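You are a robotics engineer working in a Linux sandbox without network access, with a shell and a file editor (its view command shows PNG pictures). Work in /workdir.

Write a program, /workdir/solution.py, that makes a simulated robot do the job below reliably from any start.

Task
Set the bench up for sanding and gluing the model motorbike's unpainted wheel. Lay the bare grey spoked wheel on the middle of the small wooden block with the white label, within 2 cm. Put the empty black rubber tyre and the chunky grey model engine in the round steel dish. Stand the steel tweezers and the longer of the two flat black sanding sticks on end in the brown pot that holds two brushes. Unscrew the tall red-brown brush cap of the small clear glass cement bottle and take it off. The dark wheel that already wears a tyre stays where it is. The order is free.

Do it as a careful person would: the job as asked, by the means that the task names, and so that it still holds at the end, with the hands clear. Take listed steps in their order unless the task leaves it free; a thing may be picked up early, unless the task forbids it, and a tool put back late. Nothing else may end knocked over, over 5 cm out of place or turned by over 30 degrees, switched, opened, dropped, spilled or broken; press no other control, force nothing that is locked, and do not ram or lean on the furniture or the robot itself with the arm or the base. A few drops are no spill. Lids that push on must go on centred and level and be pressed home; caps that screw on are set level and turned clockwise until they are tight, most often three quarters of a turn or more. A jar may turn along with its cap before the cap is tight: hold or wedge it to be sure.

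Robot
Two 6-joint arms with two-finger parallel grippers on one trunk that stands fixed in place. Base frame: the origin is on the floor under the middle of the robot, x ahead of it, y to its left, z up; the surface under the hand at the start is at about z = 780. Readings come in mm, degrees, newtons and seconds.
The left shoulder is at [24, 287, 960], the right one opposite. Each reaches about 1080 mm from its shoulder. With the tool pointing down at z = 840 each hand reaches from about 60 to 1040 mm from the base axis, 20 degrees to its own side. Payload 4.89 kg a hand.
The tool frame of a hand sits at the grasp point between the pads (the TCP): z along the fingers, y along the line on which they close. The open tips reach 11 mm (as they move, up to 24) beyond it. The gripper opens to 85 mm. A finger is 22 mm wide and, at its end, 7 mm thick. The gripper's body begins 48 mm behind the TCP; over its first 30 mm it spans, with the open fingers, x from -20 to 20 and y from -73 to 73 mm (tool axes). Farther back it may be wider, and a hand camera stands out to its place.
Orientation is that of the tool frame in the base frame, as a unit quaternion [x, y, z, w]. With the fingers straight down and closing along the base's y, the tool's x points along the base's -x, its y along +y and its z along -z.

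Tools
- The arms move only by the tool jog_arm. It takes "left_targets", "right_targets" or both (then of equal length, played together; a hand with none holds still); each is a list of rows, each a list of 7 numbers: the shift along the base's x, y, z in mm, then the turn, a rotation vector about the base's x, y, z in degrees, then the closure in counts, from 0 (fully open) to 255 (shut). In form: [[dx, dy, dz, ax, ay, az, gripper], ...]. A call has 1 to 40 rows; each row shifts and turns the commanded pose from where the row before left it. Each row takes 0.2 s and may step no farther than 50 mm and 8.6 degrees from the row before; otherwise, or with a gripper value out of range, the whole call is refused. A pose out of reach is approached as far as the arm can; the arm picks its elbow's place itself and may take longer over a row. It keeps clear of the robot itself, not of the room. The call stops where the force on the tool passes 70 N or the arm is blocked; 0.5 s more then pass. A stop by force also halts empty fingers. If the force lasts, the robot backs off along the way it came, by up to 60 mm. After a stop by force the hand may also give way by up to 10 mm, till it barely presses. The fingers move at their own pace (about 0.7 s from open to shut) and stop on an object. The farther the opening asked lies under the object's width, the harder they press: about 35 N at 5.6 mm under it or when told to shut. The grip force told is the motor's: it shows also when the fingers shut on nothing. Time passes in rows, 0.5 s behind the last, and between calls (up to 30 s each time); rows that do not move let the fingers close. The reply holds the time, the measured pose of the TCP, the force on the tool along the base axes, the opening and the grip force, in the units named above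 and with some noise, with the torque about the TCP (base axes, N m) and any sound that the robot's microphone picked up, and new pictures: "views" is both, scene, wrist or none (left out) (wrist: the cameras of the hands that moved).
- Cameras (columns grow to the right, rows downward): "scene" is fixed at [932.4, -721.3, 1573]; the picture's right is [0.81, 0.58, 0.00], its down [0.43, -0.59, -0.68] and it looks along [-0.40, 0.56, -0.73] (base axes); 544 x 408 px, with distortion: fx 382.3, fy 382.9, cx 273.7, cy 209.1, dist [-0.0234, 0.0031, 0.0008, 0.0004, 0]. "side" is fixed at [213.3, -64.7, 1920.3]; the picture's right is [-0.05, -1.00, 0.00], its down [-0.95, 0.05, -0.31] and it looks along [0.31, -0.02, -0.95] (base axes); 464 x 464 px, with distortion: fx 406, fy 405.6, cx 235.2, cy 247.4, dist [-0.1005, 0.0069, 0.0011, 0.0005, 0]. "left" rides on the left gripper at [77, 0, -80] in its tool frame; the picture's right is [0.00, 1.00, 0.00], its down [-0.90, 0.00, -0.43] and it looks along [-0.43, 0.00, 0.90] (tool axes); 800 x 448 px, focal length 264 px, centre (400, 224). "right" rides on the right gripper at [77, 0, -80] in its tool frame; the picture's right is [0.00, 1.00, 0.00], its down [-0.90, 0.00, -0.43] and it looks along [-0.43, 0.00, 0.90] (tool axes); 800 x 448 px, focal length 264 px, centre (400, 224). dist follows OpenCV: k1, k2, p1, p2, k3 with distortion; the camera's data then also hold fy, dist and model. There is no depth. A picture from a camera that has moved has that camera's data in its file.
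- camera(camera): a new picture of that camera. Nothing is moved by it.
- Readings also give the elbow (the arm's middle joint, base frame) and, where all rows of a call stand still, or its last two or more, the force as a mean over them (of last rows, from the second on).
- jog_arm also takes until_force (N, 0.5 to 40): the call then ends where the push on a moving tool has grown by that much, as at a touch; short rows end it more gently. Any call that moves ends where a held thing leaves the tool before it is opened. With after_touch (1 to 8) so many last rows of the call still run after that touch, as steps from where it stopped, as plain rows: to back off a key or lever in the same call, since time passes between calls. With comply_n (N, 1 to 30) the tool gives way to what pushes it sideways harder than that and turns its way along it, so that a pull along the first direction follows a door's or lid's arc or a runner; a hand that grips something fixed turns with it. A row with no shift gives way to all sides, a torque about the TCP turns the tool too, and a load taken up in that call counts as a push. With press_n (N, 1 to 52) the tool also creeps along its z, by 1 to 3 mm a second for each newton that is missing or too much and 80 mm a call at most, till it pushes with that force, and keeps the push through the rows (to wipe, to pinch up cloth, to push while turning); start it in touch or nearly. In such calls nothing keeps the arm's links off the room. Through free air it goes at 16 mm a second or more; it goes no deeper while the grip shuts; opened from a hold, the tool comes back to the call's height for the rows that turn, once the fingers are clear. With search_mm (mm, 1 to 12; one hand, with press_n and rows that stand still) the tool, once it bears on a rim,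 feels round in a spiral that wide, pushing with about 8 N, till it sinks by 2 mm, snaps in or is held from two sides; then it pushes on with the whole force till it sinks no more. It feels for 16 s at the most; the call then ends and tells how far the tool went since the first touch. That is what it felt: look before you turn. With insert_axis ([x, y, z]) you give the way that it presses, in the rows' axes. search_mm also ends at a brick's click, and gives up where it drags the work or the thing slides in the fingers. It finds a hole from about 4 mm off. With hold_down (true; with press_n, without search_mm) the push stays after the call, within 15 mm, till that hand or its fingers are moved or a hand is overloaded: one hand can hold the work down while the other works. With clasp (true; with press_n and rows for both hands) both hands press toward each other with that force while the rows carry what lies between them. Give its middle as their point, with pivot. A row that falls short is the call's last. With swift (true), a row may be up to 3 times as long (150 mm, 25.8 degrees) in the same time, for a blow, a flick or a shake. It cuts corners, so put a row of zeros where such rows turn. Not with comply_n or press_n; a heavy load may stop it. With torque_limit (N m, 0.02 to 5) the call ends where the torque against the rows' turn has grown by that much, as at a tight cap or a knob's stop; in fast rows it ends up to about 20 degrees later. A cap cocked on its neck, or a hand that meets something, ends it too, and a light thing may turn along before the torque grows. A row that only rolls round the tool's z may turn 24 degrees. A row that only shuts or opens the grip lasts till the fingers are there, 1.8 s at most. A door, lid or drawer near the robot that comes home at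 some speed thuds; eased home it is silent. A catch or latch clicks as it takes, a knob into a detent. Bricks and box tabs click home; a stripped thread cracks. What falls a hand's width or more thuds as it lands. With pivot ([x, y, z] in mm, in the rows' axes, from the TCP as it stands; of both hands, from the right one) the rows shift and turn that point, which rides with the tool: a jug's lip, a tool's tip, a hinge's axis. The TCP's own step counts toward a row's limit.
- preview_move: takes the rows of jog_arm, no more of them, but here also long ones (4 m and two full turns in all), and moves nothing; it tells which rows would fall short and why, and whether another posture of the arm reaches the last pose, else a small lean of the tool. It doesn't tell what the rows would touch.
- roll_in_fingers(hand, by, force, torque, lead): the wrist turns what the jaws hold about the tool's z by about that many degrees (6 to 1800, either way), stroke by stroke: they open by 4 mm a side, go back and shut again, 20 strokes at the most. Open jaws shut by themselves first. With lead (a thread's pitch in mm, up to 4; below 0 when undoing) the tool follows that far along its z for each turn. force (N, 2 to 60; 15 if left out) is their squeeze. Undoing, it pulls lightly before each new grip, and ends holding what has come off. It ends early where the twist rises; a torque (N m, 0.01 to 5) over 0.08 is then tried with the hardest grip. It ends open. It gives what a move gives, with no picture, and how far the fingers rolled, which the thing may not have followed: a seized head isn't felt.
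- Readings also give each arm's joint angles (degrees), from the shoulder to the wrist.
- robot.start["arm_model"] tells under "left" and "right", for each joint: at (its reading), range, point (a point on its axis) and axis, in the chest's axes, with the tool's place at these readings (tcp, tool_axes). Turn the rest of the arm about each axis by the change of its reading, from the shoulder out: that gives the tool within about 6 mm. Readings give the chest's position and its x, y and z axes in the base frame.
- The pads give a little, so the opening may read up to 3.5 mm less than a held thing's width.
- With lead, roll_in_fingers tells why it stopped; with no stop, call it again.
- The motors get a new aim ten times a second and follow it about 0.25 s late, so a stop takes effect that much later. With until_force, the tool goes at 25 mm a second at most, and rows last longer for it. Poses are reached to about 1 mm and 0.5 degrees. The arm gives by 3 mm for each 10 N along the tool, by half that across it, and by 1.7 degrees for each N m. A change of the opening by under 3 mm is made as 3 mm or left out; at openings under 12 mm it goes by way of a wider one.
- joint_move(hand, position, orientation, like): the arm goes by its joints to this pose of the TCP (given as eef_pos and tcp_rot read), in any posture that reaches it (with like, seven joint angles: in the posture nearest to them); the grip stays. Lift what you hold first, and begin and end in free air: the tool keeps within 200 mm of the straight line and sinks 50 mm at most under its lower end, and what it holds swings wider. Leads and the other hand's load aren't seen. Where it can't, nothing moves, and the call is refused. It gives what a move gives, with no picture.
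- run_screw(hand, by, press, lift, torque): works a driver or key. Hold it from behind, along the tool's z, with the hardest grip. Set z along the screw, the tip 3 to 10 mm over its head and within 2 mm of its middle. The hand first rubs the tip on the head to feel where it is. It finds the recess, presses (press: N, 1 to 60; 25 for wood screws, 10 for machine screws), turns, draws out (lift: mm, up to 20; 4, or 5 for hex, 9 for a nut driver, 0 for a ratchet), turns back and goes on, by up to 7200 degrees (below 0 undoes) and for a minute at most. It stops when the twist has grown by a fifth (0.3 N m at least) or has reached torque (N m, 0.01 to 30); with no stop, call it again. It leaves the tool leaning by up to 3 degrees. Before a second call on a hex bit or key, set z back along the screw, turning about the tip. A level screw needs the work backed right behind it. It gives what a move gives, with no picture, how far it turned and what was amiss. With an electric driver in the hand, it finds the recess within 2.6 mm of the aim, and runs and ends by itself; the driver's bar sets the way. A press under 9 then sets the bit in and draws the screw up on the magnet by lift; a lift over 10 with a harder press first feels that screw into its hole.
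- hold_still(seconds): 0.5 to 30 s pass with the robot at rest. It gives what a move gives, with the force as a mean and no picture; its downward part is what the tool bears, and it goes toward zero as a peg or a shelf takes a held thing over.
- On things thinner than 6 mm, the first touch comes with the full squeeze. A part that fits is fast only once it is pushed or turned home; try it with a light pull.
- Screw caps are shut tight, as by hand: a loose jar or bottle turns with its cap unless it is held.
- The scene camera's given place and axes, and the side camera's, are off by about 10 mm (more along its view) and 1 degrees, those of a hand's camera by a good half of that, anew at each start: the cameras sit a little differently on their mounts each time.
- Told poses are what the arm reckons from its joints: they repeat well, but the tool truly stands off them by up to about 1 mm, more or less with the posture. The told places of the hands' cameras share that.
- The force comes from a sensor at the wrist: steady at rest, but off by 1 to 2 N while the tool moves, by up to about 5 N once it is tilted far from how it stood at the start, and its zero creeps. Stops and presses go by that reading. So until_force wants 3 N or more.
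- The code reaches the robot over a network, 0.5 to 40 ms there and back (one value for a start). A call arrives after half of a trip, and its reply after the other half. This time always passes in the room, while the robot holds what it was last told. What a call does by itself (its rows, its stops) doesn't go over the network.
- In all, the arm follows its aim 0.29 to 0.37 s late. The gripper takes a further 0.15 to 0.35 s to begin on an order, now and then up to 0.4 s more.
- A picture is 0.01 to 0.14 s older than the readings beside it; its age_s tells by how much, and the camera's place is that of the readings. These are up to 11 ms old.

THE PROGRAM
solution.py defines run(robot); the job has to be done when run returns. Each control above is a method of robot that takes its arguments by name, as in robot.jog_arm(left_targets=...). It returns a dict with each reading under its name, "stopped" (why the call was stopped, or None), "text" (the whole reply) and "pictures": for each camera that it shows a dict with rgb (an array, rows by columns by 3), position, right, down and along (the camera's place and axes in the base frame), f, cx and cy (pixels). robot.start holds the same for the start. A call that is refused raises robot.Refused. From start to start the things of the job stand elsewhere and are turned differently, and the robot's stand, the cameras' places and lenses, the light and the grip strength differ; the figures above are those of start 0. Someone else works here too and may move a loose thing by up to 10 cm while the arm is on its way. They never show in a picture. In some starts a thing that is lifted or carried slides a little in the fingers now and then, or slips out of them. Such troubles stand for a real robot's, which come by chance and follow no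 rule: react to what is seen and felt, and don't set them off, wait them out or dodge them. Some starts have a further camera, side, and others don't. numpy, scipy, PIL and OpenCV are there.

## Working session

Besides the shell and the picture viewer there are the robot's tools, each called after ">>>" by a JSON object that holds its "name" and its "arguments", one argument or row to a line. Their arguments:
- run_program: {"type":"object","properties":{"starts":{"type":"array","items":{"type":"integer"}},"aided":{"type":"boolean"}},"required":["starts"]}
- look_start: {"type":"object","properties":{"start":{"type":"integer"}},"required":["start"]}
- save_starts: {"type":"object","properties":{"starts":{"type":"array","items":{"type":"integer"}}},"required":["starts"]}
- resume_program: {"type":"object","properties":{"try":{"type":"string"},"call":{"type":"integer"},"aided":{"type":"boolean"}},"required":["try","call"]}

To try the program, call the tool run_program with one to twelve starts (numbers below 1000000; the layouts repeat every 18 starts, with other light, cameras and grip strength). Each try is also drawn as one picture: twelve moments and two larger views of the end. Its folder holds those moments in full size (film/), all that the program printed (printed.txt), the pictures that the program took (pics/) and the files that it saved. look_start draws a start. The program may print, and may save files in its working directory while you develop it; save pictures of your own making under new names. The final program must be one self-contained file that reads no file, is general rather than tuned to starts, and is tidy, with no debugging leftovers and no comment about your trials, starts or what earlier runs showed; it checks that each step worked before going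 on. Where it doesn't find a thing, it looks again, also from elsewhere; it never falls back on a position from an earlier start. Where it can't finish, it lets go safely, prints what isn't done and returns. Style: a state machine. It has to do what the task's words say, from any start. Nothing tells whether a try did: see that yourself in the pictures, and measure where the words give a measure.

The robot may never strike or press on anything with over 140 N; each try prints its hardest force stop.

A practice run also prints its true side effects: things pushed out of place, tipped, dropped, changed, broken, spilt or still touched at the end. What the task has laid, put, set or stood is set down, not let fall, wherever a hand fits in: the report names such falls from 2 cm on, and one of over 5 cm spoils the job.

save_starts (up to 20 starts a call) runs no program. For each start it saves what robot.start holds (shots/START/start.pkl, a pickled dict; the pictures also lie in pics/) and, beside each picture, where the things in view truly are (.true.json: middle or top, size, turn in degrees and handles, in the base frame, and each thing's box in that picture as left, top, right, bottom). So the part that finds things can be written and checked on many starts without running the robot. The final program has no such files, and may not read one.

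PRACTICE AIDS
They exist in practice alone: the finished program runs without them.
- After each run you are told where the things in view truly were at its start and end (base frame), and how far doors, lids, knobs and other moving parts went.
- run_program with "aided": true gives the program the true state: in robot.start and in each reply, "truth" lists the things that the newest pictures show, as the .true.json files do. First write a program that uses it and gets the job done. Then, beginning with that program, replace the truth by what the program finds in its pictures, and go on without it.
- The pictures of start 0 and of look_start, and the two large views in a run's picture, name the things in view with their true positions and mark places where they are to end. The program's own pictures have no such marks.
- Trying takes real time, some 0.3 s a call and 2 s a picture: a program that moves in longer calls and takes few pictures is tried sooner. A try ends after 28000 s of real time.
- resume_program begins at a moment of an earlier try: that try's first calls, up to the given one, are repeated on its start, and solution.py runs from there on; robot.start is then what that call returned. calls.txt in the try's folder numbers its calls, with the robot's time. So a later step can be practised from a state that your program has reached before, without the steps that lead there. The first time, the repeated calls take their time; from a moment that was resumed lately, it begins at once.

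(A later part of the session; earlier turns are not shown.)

```bash
cd /workdir && cat src/55_cap.py src/60_job.py; cat dev/wrap.py tools/brief.sh
```

```text
# ---------------------------------------------------------------------------- the bottle and its cap

BOTTLE_WIDTH, CAP_WIDTH = 41.0, 27.5
CAP_GRIP = np.array([0, 0, tip_reach(CAP_WIDTH) - 4])       # where the cap is held, in the tool frame
STROKE = 60.0           # how far the cap is turned with one grip
PITCH = 2.7             # how far it rises in a full turn


def holding_pose(bottle, yaw):
    """The hand that holds the bottle comes in nearly level, and takes it low down."""
    return pose_with(bottle.point(0, 0, 16.5), [0, 0, tip_reach(BOTTLE_WIDTH) - 7], yaw, -60)


def turning_pose(bottle, yaw, up=0.0):
    """The hand that turns the cap leans the other way, and swings about the bottle's axis."""
    return pose_with(bottle.point(0, 0, 51 + up), CAP_GRIP, yaw, 35)


def choose_hands(rig, bottle, failed):
    """The best way for two hands to meet at the bottle, as (holder, its yaw, turner, its yaw in mid stroke); or None."""
    best, best_merit = None, -np.inf
    for holder, direction in itertools.product((rig.left, rig.right), range(0, 360, 5)):
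        turner = rig.other(holder)
        for yaw in holder.yaws(direction, bottle.at):
            hold = holding_pose(bottle, yaw)
            merit = ease(rig, holder, [hold, drawn_back(hold, 30), drawn_back(hold, 60)], 62, (1, 1.5)).min()
            merit -= 15 * sum(abs(wrap(yaw - other)) < 15 for other in failed)
            for off in range(-80, 81, 10) if merit > best_merit else []:
                for middle in turner.yaws(direction + off, bottle.at):
                    poses = [turning_pose(bottle, middle + swing, up) for swing in (-STROKE / 2, 0, STROKE / 2) for up in (0, 55)]
                    alone = ease(rig, turner, poses, 38, (1, 0)).min()
                    together = rig.gaps(turner, poses, 38, hold, BOTTLE_WIDTH)[0].min()
                    total = min(merit, alone + 2, 1.5 * together + 12) - abs(off) / 100
                    if together > -4 and total > best_merit:
                        best, best_merit = (holder, yaw, turner, middle), total
    return best


def choose_cap_rest(rig, arm, bottle, refused):
    """A pose that lays the cap on its side on a bare, level patch near the bottle."""
    span = np.hypot(*np.mgrid[-7:8, -7:8]) * BENCH_GRID.cell
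    highest = ndimage.maximum_filter(rig.relief.height, footprint=span <= 33)[::2, ::2].ravel()
    places = BENCH_GRID.points()[::2, ::2].reshape(-1, 2)
    away = np.linalg.norm(places - bottle.at[:2], axis=-1)
    costs = np.where(away > 75, away / 20 + 2.5 * np.maximum(highest - MAT - 2, 0), np.inf)
    options = [(pose_with([*places[k], MAT + 13.5] + 15 * heading(yaw), CAP_GRIP, yaw, -55), costs[k])
               for k in np.argsort(costs)[:60] for direction in range(0, 360, 20) for yaw in arm.yaws(direction, places[k])]
    poses, costs = (np.array(column) for column in zip(*options))
    merits = np.minimum(ease(rig, arm, poses, 38, (1, 1)), ease(rig, arm, raised(poses, 60), 38, (0, 0)) + 5)
    merits -= costs + np.abs(poses[:, 3] - arm.pose[3]) / 40
    for pose in refused:
        merits -= 5 * (np.linalg.norm(poses[:, :2] - pose[:2], axis=1) < 30)
    if not np.isfinite(merits.max()):
        raise Setback("there is no place for the cap")
    best = [poses[k] for k in np.argsort(-merits)[:12] if np.isfinite(merits[k])]
    return next((pose for pose in best if len(next(rig.routes(arm, arm.pose, raised(pose, 18)), [])) == 3), best[0])


# ---------------------------------------------------------------------------- the job

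ATTEMPTS = 10           # setbacks after which a part of the job is given up


class Machine:
    """A state machine. Each state is a method that does one step, checks it, and returns the next state or None.

    It begins at start. A setback leads to recover, and too many of them to give_up."""

    def __init__(self, bench):
        self.bench, self.rig = bench, bench.rig
        self.done, self.setback, self.setbacks = False, None, 0

    def run(self):
        state = self.start
        while state and self.setbacks <= ATTEMPTS + 2:
            try:
                state = state()
            except (Setback, self.rig.robot.Refused) as setback:
                print(f"{state.__name__}: {setback}")
                self.setback, self.setbacks = setback, self.setbacks + 1
                state = self.recover if self.setbacks <= ATTEMPTS else self.give_up
        return self.done

    def search(self):
        """Looks over the whole bench again, from other places than before, for a thing that was not to be seen."""
        self.setbacks += 2
        self.bench.survey([self.setback.shape], 5.0 * self.setbacks)
        return self.start


class Transfer(Machine):
    """Takes one thing to its goal."""

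    def __init__(self, bench, cargo):
        super().__init__(bench)
        self.cargo, self.grasp, self.seat, self.side = cargo, None, None, 0.0
        self.failed, self.refused = [], []      # grasps and seats that have been tried
        self.taken = [side for other, side in bench.placed.items() if other.goal is cargo.goal]

    @property
    def arm(self):
        return self.grasp.arm

    def holding(self):
        return self.grasp is not None and self.rig.holding(self.arm, self.cargo.width, self.cargo.leeway)

    def check_hold(self):
        if not self.holding():
            raise Setback(f"the {self.cargo.shape.name} has left the fingers")

    def start(self):
        bench, cargo = self.bench, self.cargo
        if cargo in bench.placed:
            return self.check_place
        goal, spot = bench.locate(cargo.goal), bench.locate(cargo.shape)
        bench.shape_relief(cargo.shape)
        self.grasp = choose_grasp(self.rig, cargo, spot, goal, self.taken, self.failed)
        bench.shape_relief()
        if self.grasp is None:
            bench.suspect(cargo.shape, spot.at)
            raise Setback(f"no hand can take the {cargo.shape.name} to the {cargo.goal.name}")
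        return self.approach

    def approach(self):
        rig, arm = self.rig, self.arm
        rig.park(rig.other(arm))
        rig.grip(arm, self.cargo.gape)
        hover = rig.above(arm, self.grasp.pose, 20)
        self.bench.confirm(arm, self.cargo.shape, hover)
        rig.travel(arm, hover)
        return self.take

    def take(self):
        """Feels for the ground beside the thing, grips it at the right height above that, and lifts it."""
        rig, cargo, grasp, arm = self.rig, self.cargo, self.grasp, self.arm
        self.bench.suspect(cargo.shape, grasp.spot.at)
        swing = (tip_reach(cargo.width) - tip_reach(cargo.gape)) * np.cos(np.radians(grasp.pose[4]))
        ground = raised(grasp.pose, -cargo.tips - swing)
        rig.feel(arm, raised(ground, -10))
        rise = arm.pose[2] - ground[2] + 1
        if grasp.spot.at[2] > MAT + 4:
            rise = max(rise, 0)
        elif grasp.spot.at[2] + rise > MAT + 3.5 + len(self.failed):
            raise Setback(f"a finger came down on something beside the {cargo.shape.name}")
        if abs(rise) > 8:
            raise Setback(f"the fingers did not come down beside the {cargo.shape.name}")
        grasp.pose, grasp.spot = raised(grasp.pose, rise), Spot(grasp.spot.at + [0, 0, rise], grasp.spot.turn)
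        rig.move(arm, [grasp.pose], 4)
        cargo.seize(rig, arm)
        if not rig.gripping(arm, cargo.width, cargo.leeway):
            raise Setback(f"the fingers did not shut on the {cargo.shape.name}")
        self.bench.remove(cargo.shape)
        arm.load = cargo.balls(grasp)
        rig.move(arm, [raised(grasp.pose, 15)], 8)
        return self.carry

    def plan_seat(self, goal):
        """Chooses how to set the thing down, and returns the pose from which it is lowered."""
        self.seat = choose_seat(self.rig, self.cargo, self.grasp, goal, self.taken, self.refused)
        if self.seat is None:
            raise NoWay(f"the {self.cargo.goal.name} is out of reach")
        return self.rig.above(self.arm, self.seat.pose, 20)

    def carry(self):
        self.check_hold()
        hover = self.plan_seat(self.bench.locate(self.cargo.goal))
        self.bench.confirm(self.arm, self.cargo.goal, hover)
        self.rig.travel(self.arm, hover)
        return self.line_up

    def line_up(self):
        """Makes up for any swing of the thing in the fingers."""
        cargo, grasp = self.cargo, self.grasp
        for _ in range(3):
            self.check_hold()
            droop = cargo.droop(self.rig, grasp)
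            if abs(droop - grasp.droop) < 2:
                break
            grasp.droop = droop
            self.arm.load = cargo.balls(grasp)
            self.rig.travel(self.arm, self.plan_seat(self.bench.spots[cargo.goal]))
        return self.set_down

    def set_down(self):
        cargo, late = self.cargo, 9.0
        left = self.rig.feel(self.arm, raised(self.seat.pose, -late), 3.5)
        self.check_hold()
        if left is None or left > late + cargo.early:
            self.bench.suspect(cargo.goal, self.bench.spots[cargo.goal].at)
            raise Setback(f"the {cargo.shape.name} did not come to rest in its place")
        self.bench.placed[cargo] = bearing(self.seat.offset)
        self.bench.shape_relief()
        self.rig.let_go(self.arm, cargo.release)
        return self.check_place

    def check_place(self):
        self.bench.revisit(self.cargo.goal)
        self.done = self.bench.has_arrived(self.cargo)
        if not self.done:
            raise Setback(f"the {self.cargo.shape.name} is not in its place")

    def put_back(self):
        """Sets the held thing down where it came from, or else where the hand is."""
        with suppress(NoWay):
            self.rig.travel(self.arm, self.rig.above(self.arm, self.grasp.pose, 20))
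        self.note_loss()
        self.rig.put_down(self.arm)

    def note_loss(self):
        """Notes that the thing is to be looked for under the hand."""
        pose = self.arm.pose
        self.bench.suspect(self.cargo.shape, pose[:3] + tool_axes(pose) @ self.grasp.in_tool(0, 0, 0))

    def recover(self):
        rig, bench, cargo = self.rig, self.bench, self.cargo
        moved, lost = isinstance(self.setback, Moved), isinstance(self.setback, Lost)
        if self.holding():
            rig.rise(self.arm)
            self.refused += [self.seat] if self.seat and not moved else []
            if self.seat and not lost and (moved or len(self.refused) % 4):
                return self.carry
            self.put_back()
        elif self.grasp:
            if len(self.arm.load):
                self.note_loss()
                self.arm.load = NO_LOAD
                if bench.leads[cargo.shape][0].distance(bench.spots[cargo.goal].at) < 45:
                    bench.placed[cargo] = bearing(self.seat.offset) if self.seat else 0.0
            rig.grip(self.arm, max(cargo.gape, self.arm.opening))
            rig.rise(self.arm)
        self.failed += [self.grasp] if self.grasp and not moved else []
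        self.grasp = self.seat = None
        return self.search if lost else self.start

    def give_up(self):
        if self.holding():
            self.put_back()
        for arm in (self.rig.left, self.rig.right):
            arm.load = NO_LOAD
            self.rig.grip(arm, max(self.cargo.gape, arm.opening))
            self.rig.rise(arm)


class Uncapping(Machine):
    """One hand holds the bottle while the other unscrews the cap, lifts it off and lays it down."""

    def __init__(self, bench):
        super().__init__(bench)
        self.bottle, self.holder, self.turner = None, self.rig.left, self.rig.right
        self.yaw = self.middle = 0.0            # the holder's yaw, and the turner's in mid stroke
        self.turned, self.lifted = 0.0, False
        self.failed, self.refused = [], []      # yaws of the holder and rests for the cap that have been tried

    def cap_pose(self, swing, up=0.0):
        return turning_pose(self.bottle, self.middle + swing, up)

    def start(self):
        if self.lifted:
            return self.check_cap
        self.bottle = self.bench.locate(BOTTLE)
        return self.hold_bottle

    def hold_bottle(self):
        rig, bench = self.rig, self.bench
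        bench.shape_relief(BOTTLE)
        hands = choose_hands(rig, self.bottle, self.failed)
        bench.shape_relief()
        if hands is None:
            bench.suspect(BOTTLE, self.bottle.at)
            raise Setback("the hands can't meet at the bottle")
        self.holder, self.yaw, self.turner, self.middle = hands
        rig.park(self.turner)
        rig.grip(self.holder, BOTTLE_WIDTH + 21)
        hold = holding_pose(self.bottle, self.yaw)
        bench.confirm(self.holder, BOTTLE, rig.above(self.holder, drawn_back(hold, 55)))
        bench.suspect(BOTTLE, self.bottle.at)
        rig.travel(self.holder, drawn_back(hold, 55))
        if rig.feel(self.holder, hold, 5) is not None:
            raise Setback("the fingers met something on their way to the bottle")
        if abs(rig.grip(self.holder, BOTTLE_WIDTH - 12) - BOTTLE_WIDTH) > 3:
            raise Setback("the fingers did not shut on the bottle")
        return self.reach_cap

    def reach_cap(self):
        rig, turner, first = self.rig, self.turner, self.cap_pose(-STROKE / 2)
        rig.grip(turner, CAP_WIDTH + 14)
        rig.travel(turner, rig.above(turner, first, 45))
        if rig.feel(turner, first, 5) is not None:
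            raise Setback("the fingers met something on their way to the cap")
        self.turned = 0.0
        return self.turn_cap

    def turn_cap(self):
        if abs(self.rig.grip(self.turner, CAP_WIDTH - 12) - CAP_WIDTH) > 3.5:
            raise Setback("the fingers did not shut on the cap")
        self.rig.move(self.turner, [self.cap_pose(swing - STROKE / 2, swing / 360 * PITCH) for swing in np.linspace(0, STROKE, 10)[1:]])
        self.turned += STROKE
        return self.lift_cap if self.turned > 400 else self.swing_back

    def swing_back(self):
        if self.turned > 900:
            raise Setback("the cap does not come loose")
        self.rig.grip(self.turner, CAP_WIDTH + 9)
        self.rig.move(self.turner, [self.cap_pose(STROKE / 2 - swing) for swing in np.linspace(0, STROKE, 10)[1:]])
        return self.turn_cap

    def pull_on_bottle(self):
        self.rig.reply = self.rig.robot.hold_still(seconds=0.5)
        return self.rig.reading(self.holder, "wrist_force")[2]

    def lift_cap(self):
        """Lifts the cap a little at first: if it is still on its thread, the hand on the bottle feels that."""
        rig, turner = self.rig, self.turner
        down, before = turner.pose, self.pull_on_bottle()
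        rig.move(turner, [raised(down, 6)], 2)
        self.lifted = self.pull_on_bottle() - before < 2
        if not self.lifted or rig.feel(turner, raised(down, 54), 6) is not None:
            rig.move(turner, [down], 2)
            return self.swing_back
        under = tool_axes(turner.pose).T @ [0, 0, -1.0]
        turner.load = np.array([[*(CAP_GRIP + depth * under), radius] for depth, radius in ((0, 14), (15, 14), (38, 5))])
        return self.release_bottle

    def at_bottle(self, arm):
        return self.bottle is not None and self.bottle.distance(arm.pose) < 50 and arm.pose[2] < self.bottle.at[2] + 110

    def release_bottle(self):
        if self.at_bottle(self.holder):
            self.rig.let_go(self.holder, 19, 55)
        self.rig.park(self.holder)
        return self.lay_cap if self.rig.holding(self.turner, CAP_WIDTH, 3.5) else self.check_cap

    def lay_cap(self):
        rig, turner = self.rig, self.turner
        rest = choose_cap_rest(rig, turner, self.bottle, self.refused)
        self.refused.append(rest)
        rig.travel(turner, raised(rest, 18))
        left = rig.feel(turner, raised(rest, -10), 3.5)
        if left is None or left > 20:
            raise Setback("the cap did not come to rest")
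        rig.grip(turner, CAP_WIDTH + 10)
        turner.load = NO_LOAD
        rig.move(turner, [raised(turner.pose, 40)], 10)
        return self.check_cap

    def check_cap(self):
        self.turner.load = NO_LOAD
        if not self.bench.inspect(self.bottle.point(0, 0, BOTTLE.height)):
            raise Setback("the bottle is out of sight")
        cap = fit(self.bench.scan.views, BOTTLE, self.bottle, self.bottle.at[2] + np.array([-3, 12]))
        self.done = self.lifted = cap.score < BOTTLE.least - 0.1
        if not self.done:
            raise Setback("the cap is still on the bottle")

    def withdraw(self):
        """Takes the empty hands off the cap and the bottle."""
        self.turner.load = NO_LOAD
        if self.at_bottle(self.turner):
            self.rig.grip(self.turner, CAP_WIDTH + 14)
            self.rig.move(self.turner, [raised(self.turner.pose, 45)], 10)
        if self.at_bottle(self.holder):
            self.rig.let_go(self.holder, 19, 55)
        for arm in (self.turner, self.holder):
            self.rig.rise(arm)

    def recover(self):
        if self.rig.holding(self.turner, CAP_WIDTH, 3.5):
            self.rig.rise(self.turner)
            return self.release_bottle
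        self.withdraw()
        self.failed += [] if self.lifted or isinstance(self.setback, Moved) else [self.yaw]
        return self.search if isinstance(self.setback, Lost) else self.start

    def give_up(self):
        if self.rig.holding(self.turner, CAP_WIDTH, 3.5):
            if self.at_bottle(self.holder):
                self.rig.let_go(self.holder, 19, 55)
            self.rig.put_down(self.turner)
        self.withdraw()


class Job(Machine):
    """Surveys the bench, does the parts of the job one by one, and looks them over again."""

    def __init__(self, robot):
        super().__init__(Bench(Rig(robot)))
        self.waiting = [Wheel(), Engine(), Tyre(), Tweezers(), Stick()]
        self.arrived, self.cap_off = dict.fromkeys(self.waiting, False), False

    def start(self):
        self.bench.survey(SHAPES)
        return self.move_next

    def move_next(self):
        if not self.waiting:
            return self.uncap
        cargo = self.waiting.pop(0)
        self.arrived[cargo] = Transfer(self.bench, cargo).run()
        return self.move_next

    def uncap(self):
        self.cap_off = Uncapping(self.bench).run()
        return self.review

    def review(self):
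        """Sees that nothing has left its place in the meantime, and takes back to it what has."""
        for goal in LEDGES:
            cargoes = [cargo for cargo in self.bench.placed if cargo.goal is goal]
            if cargoes:
                self.bench.revisit(goal)
            for cargo in [cargo for cargo in cargoes if not self.bench.has_arrived(cargo)]:
                self.arrived[cargo] = Transfer(self.bench, cargo).run()
        return self.finish

    def finish(self):
        for arm in (self.rig.left, self.rig.right):
            self.rig.park(arm)

    def recover(self):
        for arm in (self.rig.left, self.rig.right):
            self.rig.rise(arm)
        return self.start if self.waiting else self.finish

    def give_up(self):
        return None

    def report(self):
        undone = [f"the {cargo.shape.name} is not at the {cargo.goal.name}" for cargo, arrived in self.arrived.items() if not arrived]
        undone += [] if self.cap_off else ["the cap is not off the bottle"]
        return "Not done: " + "; ".join(undone) if undone else "The job is done."


def run(robot):
    job = Job(robot)
    job.run()
    print(job.report())


# ======== development logging ========
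import pickle, time, traceback
NAMES={'wheel':'grey spoked wheel','tyre':'black rubber tyre','engine':'grey model engine','tweezers':'steel tweezers','sanding stick':'broad sanding stick','cement bottle':'glass cement bottle','wooden block':'wooden display base','steel dish':'steel parts dish','brush pot':'brush pot'}
np.set_printoptions(suppress=True, precision=1, linewidth=200)
import builtins
LOG = open('log.txt', 'w'); CALLS = open('replies.txt', 'w')
def print(*a, **k):
    line = ' '.join(str(x) for x in a); LOG.write(line + '\n'); LOG.flush()
    if not line.startswith((' ', '[')) or line.startswith('      !'): builtins.print(line[:200])
class Proxy:
    def __init__(s, robot):
        s.r, s.start, s.Refused, s.T, s.n, s.t, s.views, s.tag = robot, robot.start, robot.Refused, {}, 0, 0, [], ''
        s.note(robot.start)
    def note(s, rep):
        s.t = rep.get('t', s.t)
        for t in rep.get('truth') or []:
            p = t.get('centre') or t.get('top')
            if p is None: continue
            o = s.T.get(t['name'])
            if o is not None:
                q = o.get('centre') or o.get('top')
                if np.linalg.norm(np.subtract(p, q)) > 3 and t['name'] not in ('tweezer leg', 'dish'): print(f"      ~{s.n} {t['name']} {np.array(q)} -> {np.array(p)} yaw {o.get('yaw')}->{t.get('yaw')}")
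            s.T[t['name']] = t
    def __getattr__(s, name):
        def call(**k):
            rep = getattr(s.r, name)(**k); s.n += 1; s.note(rep)
            CALLS.write(f"== {s.n} {name} {s.tag}\n{rep.get('text', '')}\n")
            if rep.get('stopped') and 'as was asked' not in rep['stopped']: print(f"      ! call {s.n}: {rep['stopped']}")
            extra = [l for l in rep.get('text', '').split('\n') if 'sound' in l.lower() or 'thud' in l.lower()]
            if extra: print(f"      ! call {s.n}: {extra}")
            return rep
        return call
    def err(s, shape, spot):
        t = s.T.get(NAMES[shape.name]) if shape.name != 'steel dish' else s.T.get('dish')
        if t is None: return ''
        c = np.array((t.get('centre') or t.get('top'))[:2]); yaw = t.get('yaw', 0)
        if shape is ENGINE: c = c + 7.2 * heading(yaw)[:2] + 1.3 * heading(yaw + 90)[:2]
        if shape is TWEEZERS: c = c - 2 * heading(yaw + 90)[:2]
        return f"err {spot.at[:2] - c} turn {wrap(spot.turn - yaw) if shape.turnable else 0:.0f}"
def patch(cls, name, after):
    if not hasattr(cls, name): return
    old = getattr(cls, name)
    def new(self, *a, **k):
        out = old(self, *a, **k); after(self, out, *a); return out
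    setattr(cls, name, new)
def run(robot):
    P = Proxy(robot); t0 = time.time()
    def keep(rig, v, arm):
        d = {k: x for k, x in vars(v).items() if k not in ('tone', 'ink', 'edges', 'grain', 'free', 'rgb')}
        P.views.append(dict(view=d, rgb=v.rgb, call=P.n, tag=P.tag, pose=arm.pose.copy(), load=arm.load.copy(), opening=float(rig.reading(arm, 'opening')), truth=dict(P.T))); v.log = d
    patch(Rig, 'look', keep)
    patch(View, 'remount', lambda v, *a: hasattr(v, 'log') and v.log.update(eye=v.eye, axes=v.axes))
    patch(Rig, 'feel', lambda rig, out, arm, *a: print(f"      feel {out if out is None else round(out, 1)} at {arm.pose}"))
    for c in (Cargo, Tyre): patch(c, 'seize', lambda c, out, rig, arm: print(f"      squeeze {rig.reading(arm, 'opening')} {rig.reading(arm, 'grip_force')}"))
    patch(Bench, 'note', lambda b, out, shape, c, *a: print(f"      look {shape.name} at {c[:2]}: " + ' '.join(f"{l.at[:2].round()}{l.score:.2f}{'c' if l.close else ''}" for l in b.leads[shape])))
    patch(Bench, 'locate', lambda b, out, shape, *a: print(f"      located {shape.name} {out.at} {out.turn:.0f} s {out.score:.2f} {P.err(shape, out)}"))
    patch(Stick, 'droop', lambda c, out, *a: print(f"      droop {out}"))
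    def show_found(cls):
        patch(cls, 'in_place', lambda c, out, found, goal, views: print(f"      in_place {c.shape.name} {out} " + f"{(found.at - goal.at).round()}{found.score:.2f}"))
    show_found(Wheel); show_found(Cargo); show_found(Tyre)
    patch(Transfer, 'plan_seat', lambda j, out, *a: print(f"      seat {j.seat.pose} off {j.seat.offset} m {j.seat.merit:.1f}"))
    patch(Uncapping, 'hold_bottle', lambda j, out: print(f"      holder {j.holder.name} {j.yaw:.0f} turner {j.middle:.0f}"))
    patch(Uncapping, 'pull_on_bottle', lambda j, out: print(f"      pull {out}"))
    patch(Bench, 'survey', lambda b, out, shapes, *a: print(f"      lamp {b.rig.lamp} true {P.T.get('lamp head', {}).get('centre')} mounts {b.rig.mounts}\n" + '\n'.join(f"      {s.name}: " + ' '.join(f"{l.at[:2].round()}{l.score:.2f}" for l in b.leads[s]) + ' ' + (P.err(s, b.leads[s][0]) if b.leads[s] else '') for s in shapes)))
    patch(Transfer, 'start', lambda j, out: j.grasp and print(f"      grasp {j.arm.name} {j.grasp.pose}"))
    def trace(cls, name):
        old = getattr(cls, name)
        def new(self):
            P.tag = ('survey' if name == 'search' or (cls is Job and name == 'start') else name) + ':' + (self.cargo.shape.name if cls is Transfer else 'cap' if cls is Uncapping else '')
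            print(f"[{P.n} t{P.t:.0f} r{time.time() - t0:.0f}] {P.tag}", flush=True); return old(self)
        new.__name__ = name; setattr(cls, name, new)
    for cls in (Job, Transfer, Uncapping):
        for name in STATES:
            if hasattr(cls, name): trace(cls, name)
    try:
        job = Job(P)
        if ONLY:
            job.waiting = [c for c in job.waiting if c.shape.name in ONLY]
            if 'cap' not in ONLY: job.uncap = job.finish
        job.run(); print(job.report())
    except Exception: traceback.print_exc(); print(traceback.format_exc())
    CALLS.flush()
    pickle.dump(P.views, open('log.pkl', 'wb'))
    import resource; print(f"end calls {P.n} t {P.t:.0f} real {time.time() - t0:.0f} rss {resource.getrusage(0).ru_maxrss // 1024}")
ONLY = []
STATES = 'start search approach take carry line_up set_down check_place hold_bottle reach_cap turn_cap lift_cap release_bottle lay_cap recover finish review give_up put_back check_cap'.split()
#!/bin/bash
for r in "$@"; do echo "=== $r"; grep -v "look \|turn_cap\|line_up\|approach\|check_place\|set_down\|located\|carry:[a-z ]*$" runs/$r/log.txt | grep -v "~.*\(wheel\|tyre\|engine\|tweezers\|stick\)" | cut -c1-170; done
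```

>>> {"name": "run_program", "arguments": {
  "starts": [113,114,115],
  "aided": true
}}

```text
start 113: the program ran to its end; ended at 715 s after 566 calls; force stops 0; side effects: none; picture: runs/025_start113/film.png
truly, at the start (base frame, mm): grey spoked wheel middle [780.0, 76.0, 791.0], turned -75.0 degrees; wooden display base middle [471.0, 448.0, 789.0], turned 155.0 degrees; black rubber tyre middle [787.0, 222.0, 790.0]; dish top [351.0, 37.0, 794.0], turned -102.0 degrees; grey model engine middle [671.0, 135.0, 796.0], turned -133.0 degrees; steel tweezers middle [726.0, -13.0, 788.0], turned -155.0 degrees; brush pot middle [408.0, -106.0, 822.0], turned -104.0 degrees; broad sanding stick middle [802.0, -200.0, 785.0], turned -154.0 degrees; glass cement bottle middle [829.0, -88.0, 806.0], turned -94.0 degrees; green paint brush middle [414.0, -125.0, 848.0], turned -14.0 degrees; white paint brush middle [393.0, -119.0, 848.0], turned -15.0 degrees; timer dial middle [575.0, -285.0, 828.0], turned to 0.0 degrees (shut 0.0, open 355.0); left mouse button middle [653.0, -150.0, 810.0], turned to -0.0 degrees (shut 0.0, open 2.0); right mouse button middle [656.0, -185.0, 810.0], turned to -0.0 degrees (shut 0.0, open 2.0); black computer mouse middle [630.0, -169.0, 801.0], turned -87.0 degrees; kitchen timer middle [575.0, -285.0, 797.0], turned -90.0 degrees
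truly, at the end (base frame, mm): grey spoked wheel middle [471.0, 447.0, 803.0], turned -45.0 degrees; wooden display base middle [471.0, 448.0, 789.0], turned 155.0 degrees; black rubber tyre middle [345.0, 42.0, 814.0]; dish top [351.0, 37.0, 794.0], turned -102.0 degrees; grey model engine middle [365.0, 26.0, 807.0], turned -132.0 degrees; steel tweezers middle [431.0, -121.0, 840.0], turned 136.0 degrees; brush pot middle [408.0, -106.0, 822.0], turned -104.0 degrees; broad sanding stick middle [380.0, -100.0, 855.0], turned -177.0 degrees; glass cement bottle middle [828.0, -88.0, 806.0], turned -94.0 degrees; wooden stirrer middle [557.0, 655.0, 781.0], turned -88.0 degrees; yellow paint brush middle [592.0, 640.0, 782.0], turned -96.0 degrees; blue paint brush middle [631.0, 665.0, 783.0], turned -85.0 degrees; pencil middle [600.0, -525.0, 784.0], turned -2.0 degrees; red paint brush middle [666.0, 655.0, 782.0], turned -92.0 degrees; magnifying glass middle [650.0, -650.0, 789.0], turned -20.0 degrees
truly, parts that move: timer dial turns from 0 (shut) to 355 (open) degrees: 0 at the start, 0 to 0 on the way, 0 at the end; left mouse button turns from 0 (shut) to 2 (open) degrees: -0 at the start, -0 to -0 on the way, -0 at the end; right mouse button turns from 0 (shut) to 2 (open) degrees: -0 at the start, -0 to -0 on the way, -0 at the end; lamp head turns from -25 (shut) to 45 (open) degrees: 0 at the start, 0 to 0 on the way, 0 at the end; tweezer leg turns from 0 (shut) to 6 (open) degrees: -0 at the start, -0 to 1.5 on the way, -0 at the end; scroll wheel turns from 0 (shut) to 360 (open) degrees: 0 at the start, 0 to 0 on the way, 0 at the end; nipper handle turns from 0 (shut) to 18 (open) degrees: -0 at the start, -0 to -0 on the way, -0 at the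 end; turntable switch turns from 0 (shut) to 24 (open) degrees: -0 at the start, -0 to -0 on the way, -0 at the end
      ! call 328: stopped in row 5 (left hand): the held thing left the tool; the commanded pose is now the measured one
carry: the left hand was stopped: stopped in row 5 (left hand): the held thing left the tool; the commanded pose is now the measured one
set_down: the sanding stick did not come to rest in its place
set_down: the sanding stick did not come to rest in its place
set_down: the sanding stick did not come to rest in its place
The job is done.
end calls 566 t 715 real 1347 rss 695

start 114: the program ran to its end; ended at 614 s after 480 calls; force stops 0; side effects: none; picture: runs/025_start114/film.png
truly, at the start (base frame, mm): grey spoked wheel middle [762.0, 69.0, 791.0], turned -122.0 degrees; wooden display base middle [419.0, 297.0, 789.0], turned 142.0 degrees; black rubber tyre middle [787.0, 172.0, 790.0]; dish top [358.0, -28.0, 794.0], turned 114.0 degrees; grey model engine middle [558.0, 21.0, 793.0], turned 141.0 degrees; steel tweezers middle [664.0, -43.0, 788.0], turned -150.0 degrees; brush pot middle [426.0, -382.0, 822.0], turned 155.0 degrees; broad sanding stick middle [802.0, -250.0, 785.0], turned -154.0 degrees; glass cement bottle middle [829.0, -138.0, 806.0], turned -94.0 degrees; timer dial middle [575.0, -335.0, 828.0], turned to 0.0 degrees (shut 0.0, open 355.0); white paint brush middle [416.0, -365.0, 848.0], turned -115.0 degrees; green paint brush middle [406.0, -385.0, 848.0], turned -115.0 degrees; kitchen timer middle [575.0, -335.0, 797.0], turned -90.0 degrees; right mouse button middle [656.0, -235.0, 810.0], turned to -0.0 degrees (shut 0.0, open 2.0); left mouse button middle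 [653.0, -200.0, 810.0], turned to -0.0 degrees (shut 0.0, open 2.0); black computer mouse middle [630.0, -219.0, 801.0], turned -87.0 degrees
truly, at the end (base frame, mm): grey spoked wheel middle [419.0, 297.0, 803.0], turned -112.0 degrees; wooden display base middle [419.0, 297.0, 789.0], turned 142.0 degrees; black rubber tyre middle [351.0, -34.0, 814.0]; dish top [358.0, -28.0, 794.0], turned 114.0 degrees; grey model engine middle [372.0, -18.0, 807.0], turned 134.0 degrees; steel tweezers middle [432.0, -355.0, 840.0], turned -97.0 degrees; brush pot middle [426.0, -382.0, 822.0], turned 155.0 degrees; broad sanding stick middle [410.0, -408.0, 855.0], turned -123.0 degrees; glass cement bottle middle [828.0, -139.0, 806.0], turned -93.0 degrees; wooden stirrer middle [557.0, 605.0, 781.0], turned -88.0 degrees; green paint brush middle [407.0, -384.0, 847.0], turned -110.0 degrees; white paint brush middle [416.0, -366.0, 847.0], turned -120.0 degrees; pencil middle [600.0, -575.0, 784.0], turned -2.0 degrees; tweezer leg middle [438.0, -355.0, 848.0], turned to -0.0 degrees (shut 0.0, open 6.0); magnifying glass middle [650.0, -700.0, 789.0], turned -20.0 degrees
truly, parts that move: timer dial turns from 0 (shut) to 355 (open) degrees: 0 at the start, 0 to 0 on the way, 0 at the end; right mouse button turns from 0 (shut) to 2 (open) degrees: -0 at the start, -0 to -0 on the way, -0 at the end; left mouse button turns from 0 (shut) to 2 (open) degrees: -0 at the start, -0 to -0 on the way, -0 at the end; tweezer leg turns from 0 (shut) to 6 (open) degrees: -0 at the start, -0 to 2.8 on the way, -0 at the end; lamp head turns from -25 (shut) to 45 (open) degrees: 0 at the start, 0 to 0 on the way, 0 at the end; scroll wheel turns from 0 (shut) to 360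 (open) degrees: 0 at the start, 0 to 0 on the way, 0 at the end; nipper handle turns from 0 (shut) to 18 (open) degrees: -0 at the start, -0 to -0 on the way, -0 at the end; turntable switch turns from 0 (shut) to 24 (open) degrees: -0 at the start, -0 to -0 on the way, -0 at the end
The job is done.
end calls 480 t 614 real 1170 rss 644

start 115: the program ran to its end; ended at 742 s after 693 calls; force stops 0; side effects: none; picture: runs/025_start115/film.png
truly, at the start (base frame, mm): grey spoked wheel middle [730.0, 26.0, 791.0], turned -75.0 degrees; wooden display base middle [269.0, 194.0, 789.0], turned 46.0 degrees; black rubber tyre middle [737.0, 172.0, 790.0]; dish top [230.0, 8.0, 794.0], turned 90.0 degrees; grey model engine middle [722.0, -71.0, 796.0], turned -89.0 degrees; steel tweezers middle [592.0, 45.0, 788.0], turned 3.0 degrees; brush pot middle [274.0, -380.0, 822.0], turned 43.0 degrees; broad sanding stick middle [752.0, -250.0, 785.0], turned -154.0 degrees; glass cement bottle middle [779.0, -138.0, 806.0], turned -94.0 degrees; lamp head middle [690.0, 468.0, 1173.0], turned to 0.0 degrees (shut -25.0, open 45.0); timer dial middle [525.0, -335.0, 828.0], turned to 0.0 degrees (shut 0.0, open 355.0); right mouse button middle [606.0, -235.0, 810.0], turned to -0.0 degrees (shut 0.0, open 2.0); left mouse button middle [603.0, -200.0, 810.0], turned to -0.0 degrees (shut 0.0, open 2.0); scroll wheel middle [612.0, -217.0, 802.0], turned to 0.0 degrees (shut 0.0, open 360.0); black computer mouse middle [580.0, -219.0, 801.0], turned -87.0 degrees; kitchen timer middle [525.0, -335.0, 797.0], turned -90.0 degrees
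truly, at the end (base frame, mm): grey spoked wheel middle [268.0, 193.0, 803.0], turned -85.0 degrees; wooden display base middle [269.0, 194.0, 789.0], turned 46.0 degrees; black rubber tyre middle [218.0, 12.0, 813.0]; dish top [230.0, 8.0, 794.0], turned 90.0 degrees; grey model engine middle [244.0, 2.0, 807.0], turned -111.0 degrees; steel tweezers middle [292.0, -405.0, 840.0], turned 87.0 degrees; brush pot middle [274.0, -380.0, 822.0], turned 43.0 degrees; broad sanding stick middle [270.0, -388.0, 849.0], turned -55.0 degrees; glass cement bottle middle [781.0, -138.0, 806.0], turned -95.0 degrees; wooden stirrer middle [507.0, 605.0, 781.0], turned -88.0 degrees; tweezer leg middle [286.0, -406.0, 848.0], turned to -0.0 degrees (shut 0.0, open 6.0); pencil middle [550.0, -575.0, 784.0], turned -2.0 degrees; white paint brush middle [293.0, -377.0, 847.0], turned 128.0 degrees; blue paint brush middle [581.0, 615.0, 783.0], turned -85.0 degrees; green paint brush middle [285.0, -368.0, 846.0], turned 139.0 degrees; magnifying glass middle [600.0, -700.0, 789.0], turned -20.0 degrees
truly, parts that move: lamp head turns from -25 (shut) to 45 (open) degrees: 0 at the start, 0 to 0 on the way, 0 at the end; timer dial turns from 0 (shut) to 355 (open) degrees: 0 at the start, 0 to 0 on the way, 0 at the end; right mouse button turns from 0 (shut) to 2 (open) degrees: -0 at the start, -0 to -0 on the way, -0 at the end; left mouse button turns from 0 (shut) to 2 (open) degrees: -0 at the start, -0 to -0 on the way, -0 at the end; scroll wheel turns from 0 (shut) to 360 (open) degrees: 0 at the start, 0 to 0 on the way, 0 at the end; tweezer leg turns from 0 (shut) to 6 (open) degrees: -0 at the start, -0 to 2.1 on the way, -0 at the end; nipper handle turns from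 0 (shut) to 18 (open) degrees: -0 at the start, -0 to -0 on the way, -0 at the end; turntable switch turns from 0 (shut) to 24 (open) degrees: -0 at the start, -0 to -0 on the way, -0 at the end
carry: there is no clear way for the right hand
carry: there is no clear way for the right hand
carry: there is no clear way for the right hand
carry: there is no clear way for the right hand
set_down: the right hand was stopped: the arm fell short
review: the brush pot is not to be seen
The job is done.
end calls 693 t 742 real 1410 rss 632
```

```bash
cd /workdir; sed -n '/start:sanding/,/start:cap/p' runs/025_start113/log.txt | cut -c1-200 | head -150
```

```text
[298 t354 r707] start:sanding stick
      located brush pot [ 408.  -106.2  779. ] -106 s 0.51 err [-0.  -0.2] turn -2
      look sanding stick at [ 799.3 -199. ]: [592. 318.]0.27 [ 242. -384.]0.27 [ 800. -199.]0.56c
      located sanding stick [ 799.7 -199.   782.6] -154 s 0.56 err [-2.3  1. ] turn -0
      grasp left [ 753.3 -221.4  809.8 -154.3  -30. ]
[312 t373 r738] approach:sanding stick
[320 t388 r755] take:sanding stick
      feel 10.6 at [ 752.6 -223.6  808.6 -154.4  -30. ]
      squeeze 21.4 17.4
      ~326 broad sanding stick [ 802. -199.  785.] -> [ 802. -199.  801.] yaw -157.0->-157.0
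[326 t397 r764] carry:sanding stick
      located brush pot [ 408.  -106.2  779. ] -106 s 0.51 err [-0.  -0.2] turn -2
      seat [357.3 -78.7 904.  -36.   65.5] off [-21.1   6.1   9. ] m 5.9
      ~328 broad sanding stick [ 802. -199.  801.] -> [ 810. -227.  788.] yaw -157.0->-104.0
      ! call 328: stopped in row 5 (left hand): the held thing left the tool; the commanded pose is now the measured one
carry: the left hand was stopped: stopped in row 5 (left hand): the held thing left the tool; the commanded pose is now the measured one
[328 t399 r767] recover:sanding stick
[330 t402 r770] start:sanding stick
      located brush pot [ 408.  -106.2  779. ] -106 s 0.51 err [-0.  -0.2] turn -2
      look sanding stick at [ 781.7 -165.5]: [ 912. -165.]0.37 [782. -35.]0.37 [ 652. -165.]0.37 [ 782. -295.]0.37 [ 809. -226.]0.53 [ 808. -225.]0.48
      look sanding stick at [ 809.1 -226.3]: [ 912. -165.]0.37 [782. -35.]0.37 [ 652. -165.]0.37 [ 809. -226.]0.46c [ 808. -224.]0.43c
      located sanding stick [ 808.6 -225.8  782.9] -106 s 0.46 err [-1.4  1.2] turn -2
      grasp right [ 794.5 -275.3  810.1 -105.8  -30. ]
[356 t426 r806] approach:sanding stick
[362 t435 r815] take:sanding stick
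      feel 6.0 at [ 794.  -275.5  804.6 -105.7  -30.4]
      squeeze 21.4 17.7
      ~368 broad sanding stick [ 809. -227.  788.] -> [ 809. -227.  803.] yaw -106.0->-106.0
[368 t444 r825] carry:sanding stick
      located brush pot [ 408.  -106.2  779. ] -106 s 0.51 err [-0.  -0.2] turn -2
      seat [ 350.4 -102.7  904.     4.    65.5] off [-21.1   6.1   9. ] m 3.3
      ~370 broad sanding stick [ 809. -227.  803.] -> [ 437. -103.  949.] yaw -106.0->4.0
      ~373 broad sanding stick [ 437. -103.  949.] -> [ 375. -100.  940.] yaw 4.0->-157.0
[373 t454 r839] line_up:sanding stick
      droop 0.0
[374 t454 r840] set_down:sanding stick
      ~375 broad sanding stick [ 375. -100.  940.] -> [ 375. -100.  932.] yaw -157.0->-153.0
      feel 86.3 at [ 349.5 -101.9  981.3    4.1   65.6]
set_down: the sanding stick did not come to rest in its place
[375 t455 r842] recover:sanding stick
      ~376 broad sanding stick [ 375. -100.  932.] -> [ 375. -100.  943.] yaw -153.0->-151.0
[376 t456 r843] carry:sanding stick
      ~378 broad sanding stick [ 375. -100.  943.] -> [ 364. -145.  959.] yaw -151.0->42.0
      ~381 broad sanding stick [ 364. -145.  959.] -> [354. -60. 959.] yaw 42.0->42.0
      ~384 broad sanding stick [354. -60. 959.] -> [439. -79. 958.] yaw 42.0->42.0
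      ~387 broad sanding stick [439. -79. 958.] -> [ 448. -165.  959.] yaw 42.0->42.0
      look brush pot at [ 408.  -106.2]: [ 538. -106.]0.35 [408.  24.]0.35 [ 278. -106.]0.35 [ 408. -236.]0.35 [800. 293.]0.13 [450. 401.]0.11 [241. -82.]0.09 [ 407. -106.]0.56c [356.   4.]0.25
      located brush pot [ 407.  -105.7  780.5] -107 s 0.56 err [-1.   0.3] turn -3
      seat [ 349.4 -101.5  905.5    3.3   65.5] off [-21.1   6.3   9. ] m -0.0
      ~390 broad sanding stick [ 448. -165.  959.] -> [ 436. -104.  951.] yaw 42.0->3.0
      ~393 broad sanding stick [ 436. -104.  951.] -> [ 375. -100.  942.] yaw 3.0->-156.0
[393 t471 r868] line_up:sanding stick
      droop 0.0
[394 t471 r870] set_down:sanding stick
      ~395 broad sanding stick [ 375. -100.  942.] -> [ 375. -100.  932.] yaw -156.0->-150.0
      feel 84.5 at [ 349.5 -101.5  981.     3.2   65.5]
set_down: the sanding stick did not come to rest in its place
[395 t473 r872] recover:sanding stick
      ~396 broad sanding stick [ 375. -100.  932.] -> [ 375. -100.  943.] yaw -150.0->-145.0
[396 t474 r873] carry:sanding stick
      ~398 broad sanding stick [ 375. -100.  943.] -> [ 363. -145.  959.] yaw -145.0->42.0
      ~401 broad sanding stick [ 363. -145.  959.] -> [352. -60. 959.] yaw 42.0->42.0
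      ~404 broad sanding stick [352. -60. 959.] -> [437. -78. 959.] yaw 42.0->42.0
      ~407 broad sanding stick [437. -78. 959.] -> [ 447. -164.  959.] yaw 42.0->42.0
      look brush pot at [ 407.  -105.7]: [ 537. -106.]0.35 [407.  24.]0.35 [ 277. -106.]0.35 [ 407. -236.]0.35 [800. 293.]0.13 [450. 401.]0.11 [241. -82.]0.09 [ 407. -106.]0.55c [355.   5.]0.27
      located brush pot [ 406.6 -105.9  780.1] -106 s 0.55 err [-1.4  0.1] turn -2
      seat [355.9 -78.4 905.1 -36.   65.5] off [-21.1   6.1   9. ] m -3.0
      ~410 broad sanding stick [ 447. -164.  959.] -> [ 431. -122.  945.] yaw 42.0->-36.0
      ~413 broad sanding stick [ 431. -122.  945.] -> [376. -94. 940.] yaw -36.0->-155.0
[413 t491 r904] line_up:sanding stick
      droop 0.0
[414 t491 r905] set_down:sanding stick
      ~415 broad sanding stick [376. -94. 940.] -> [376. -94. 932.] yaw -154.0->-24.0
      feel 86.4 at [355.9 -78.6 982.5 -35.8  65.3]
set_down: the sanding stick did not come to rest in its place
[415 t492 r907] recover:sanding stick
      ~416 broad sanding stick [376. -94. 932.] -> [376. -94. 942.] yaw -24.0->-18.0
[416 t493 r909] carry:sanding stick
      ~418 broad sanding stick [376. -94. 942.] -> [ 363. -144.  956.] yaw -17.0->42.0
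      ~421 broad sanding stick [ 364. -144.  956.] -> [353. -59. 956.] yaw 42.0->42.0
      ~424 broad sanding stick [353. -59. 956.] -> [437. -77. 956.] yaw 42.0->42.0
      ~427 broad sanding stick [437. -77. 956.] -> [ 448. -162.  956.] yaw 42.0->42.0
      look brush pot at [ 406.6 -105.9]: [ 537. -106.]0.35 [407.  24.]0.35 [ 277. -106.]0.35 [ 407. -236.]0.35 [800. 293.]0.13 [450. 401.]0.11 [241. -82.]0.09 [ 407. -106.]0.56c [355.   4.]0.25
      located brush pot [ 406.6 -105.7  780.2] -106 s 0.56 err [-1.4  0.3] turn -2
      seat [ 352.9 -102.9  905.2    3.6   65.5] off [-17.3   5.1   9. ] m -4.6
      ~430 broad sanding stick [ 447. -162.  956.] -> [ 438. -102.  948.] yaw 42.0->3.0
      ~433 broad sanding stick [ 438. -102.  948.] -> [ 381. -100.  942.] yaw 3.0->-170.0
[433 t511 r941] line_up:sanding stick
      droop 0.0
[434 t511 r942] set_down:sanding stick
      ~435 broad sanding stick [ 381. -100.  942.] -> [ 381. -100.  856.] yaw -170.0->-171.0
      feel 7.6 at [ 352.1 -102.4  903.8    3.6   65.6]
[437 t520 r953] check_place:sanding stick
      look brush pot at [ 406.6 -105.7]: [ 537. -106.]0.35 [407.  24.]0.35 [ 277. -106.]0.35 [ 407. -236.]0.35 [800. 293.]0.13 [450. 401.]0.11 [241. -82.]0.09 [ 407. -106.]0.47c
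      located brush pot [ 407.4 -105.7  779.6] -108 s 0.47 err [-0.6  0.3] turn -4
      in_place sanding stick True [ 85. 139.   5.]0.26
[449 t528 r973] start:cap
```

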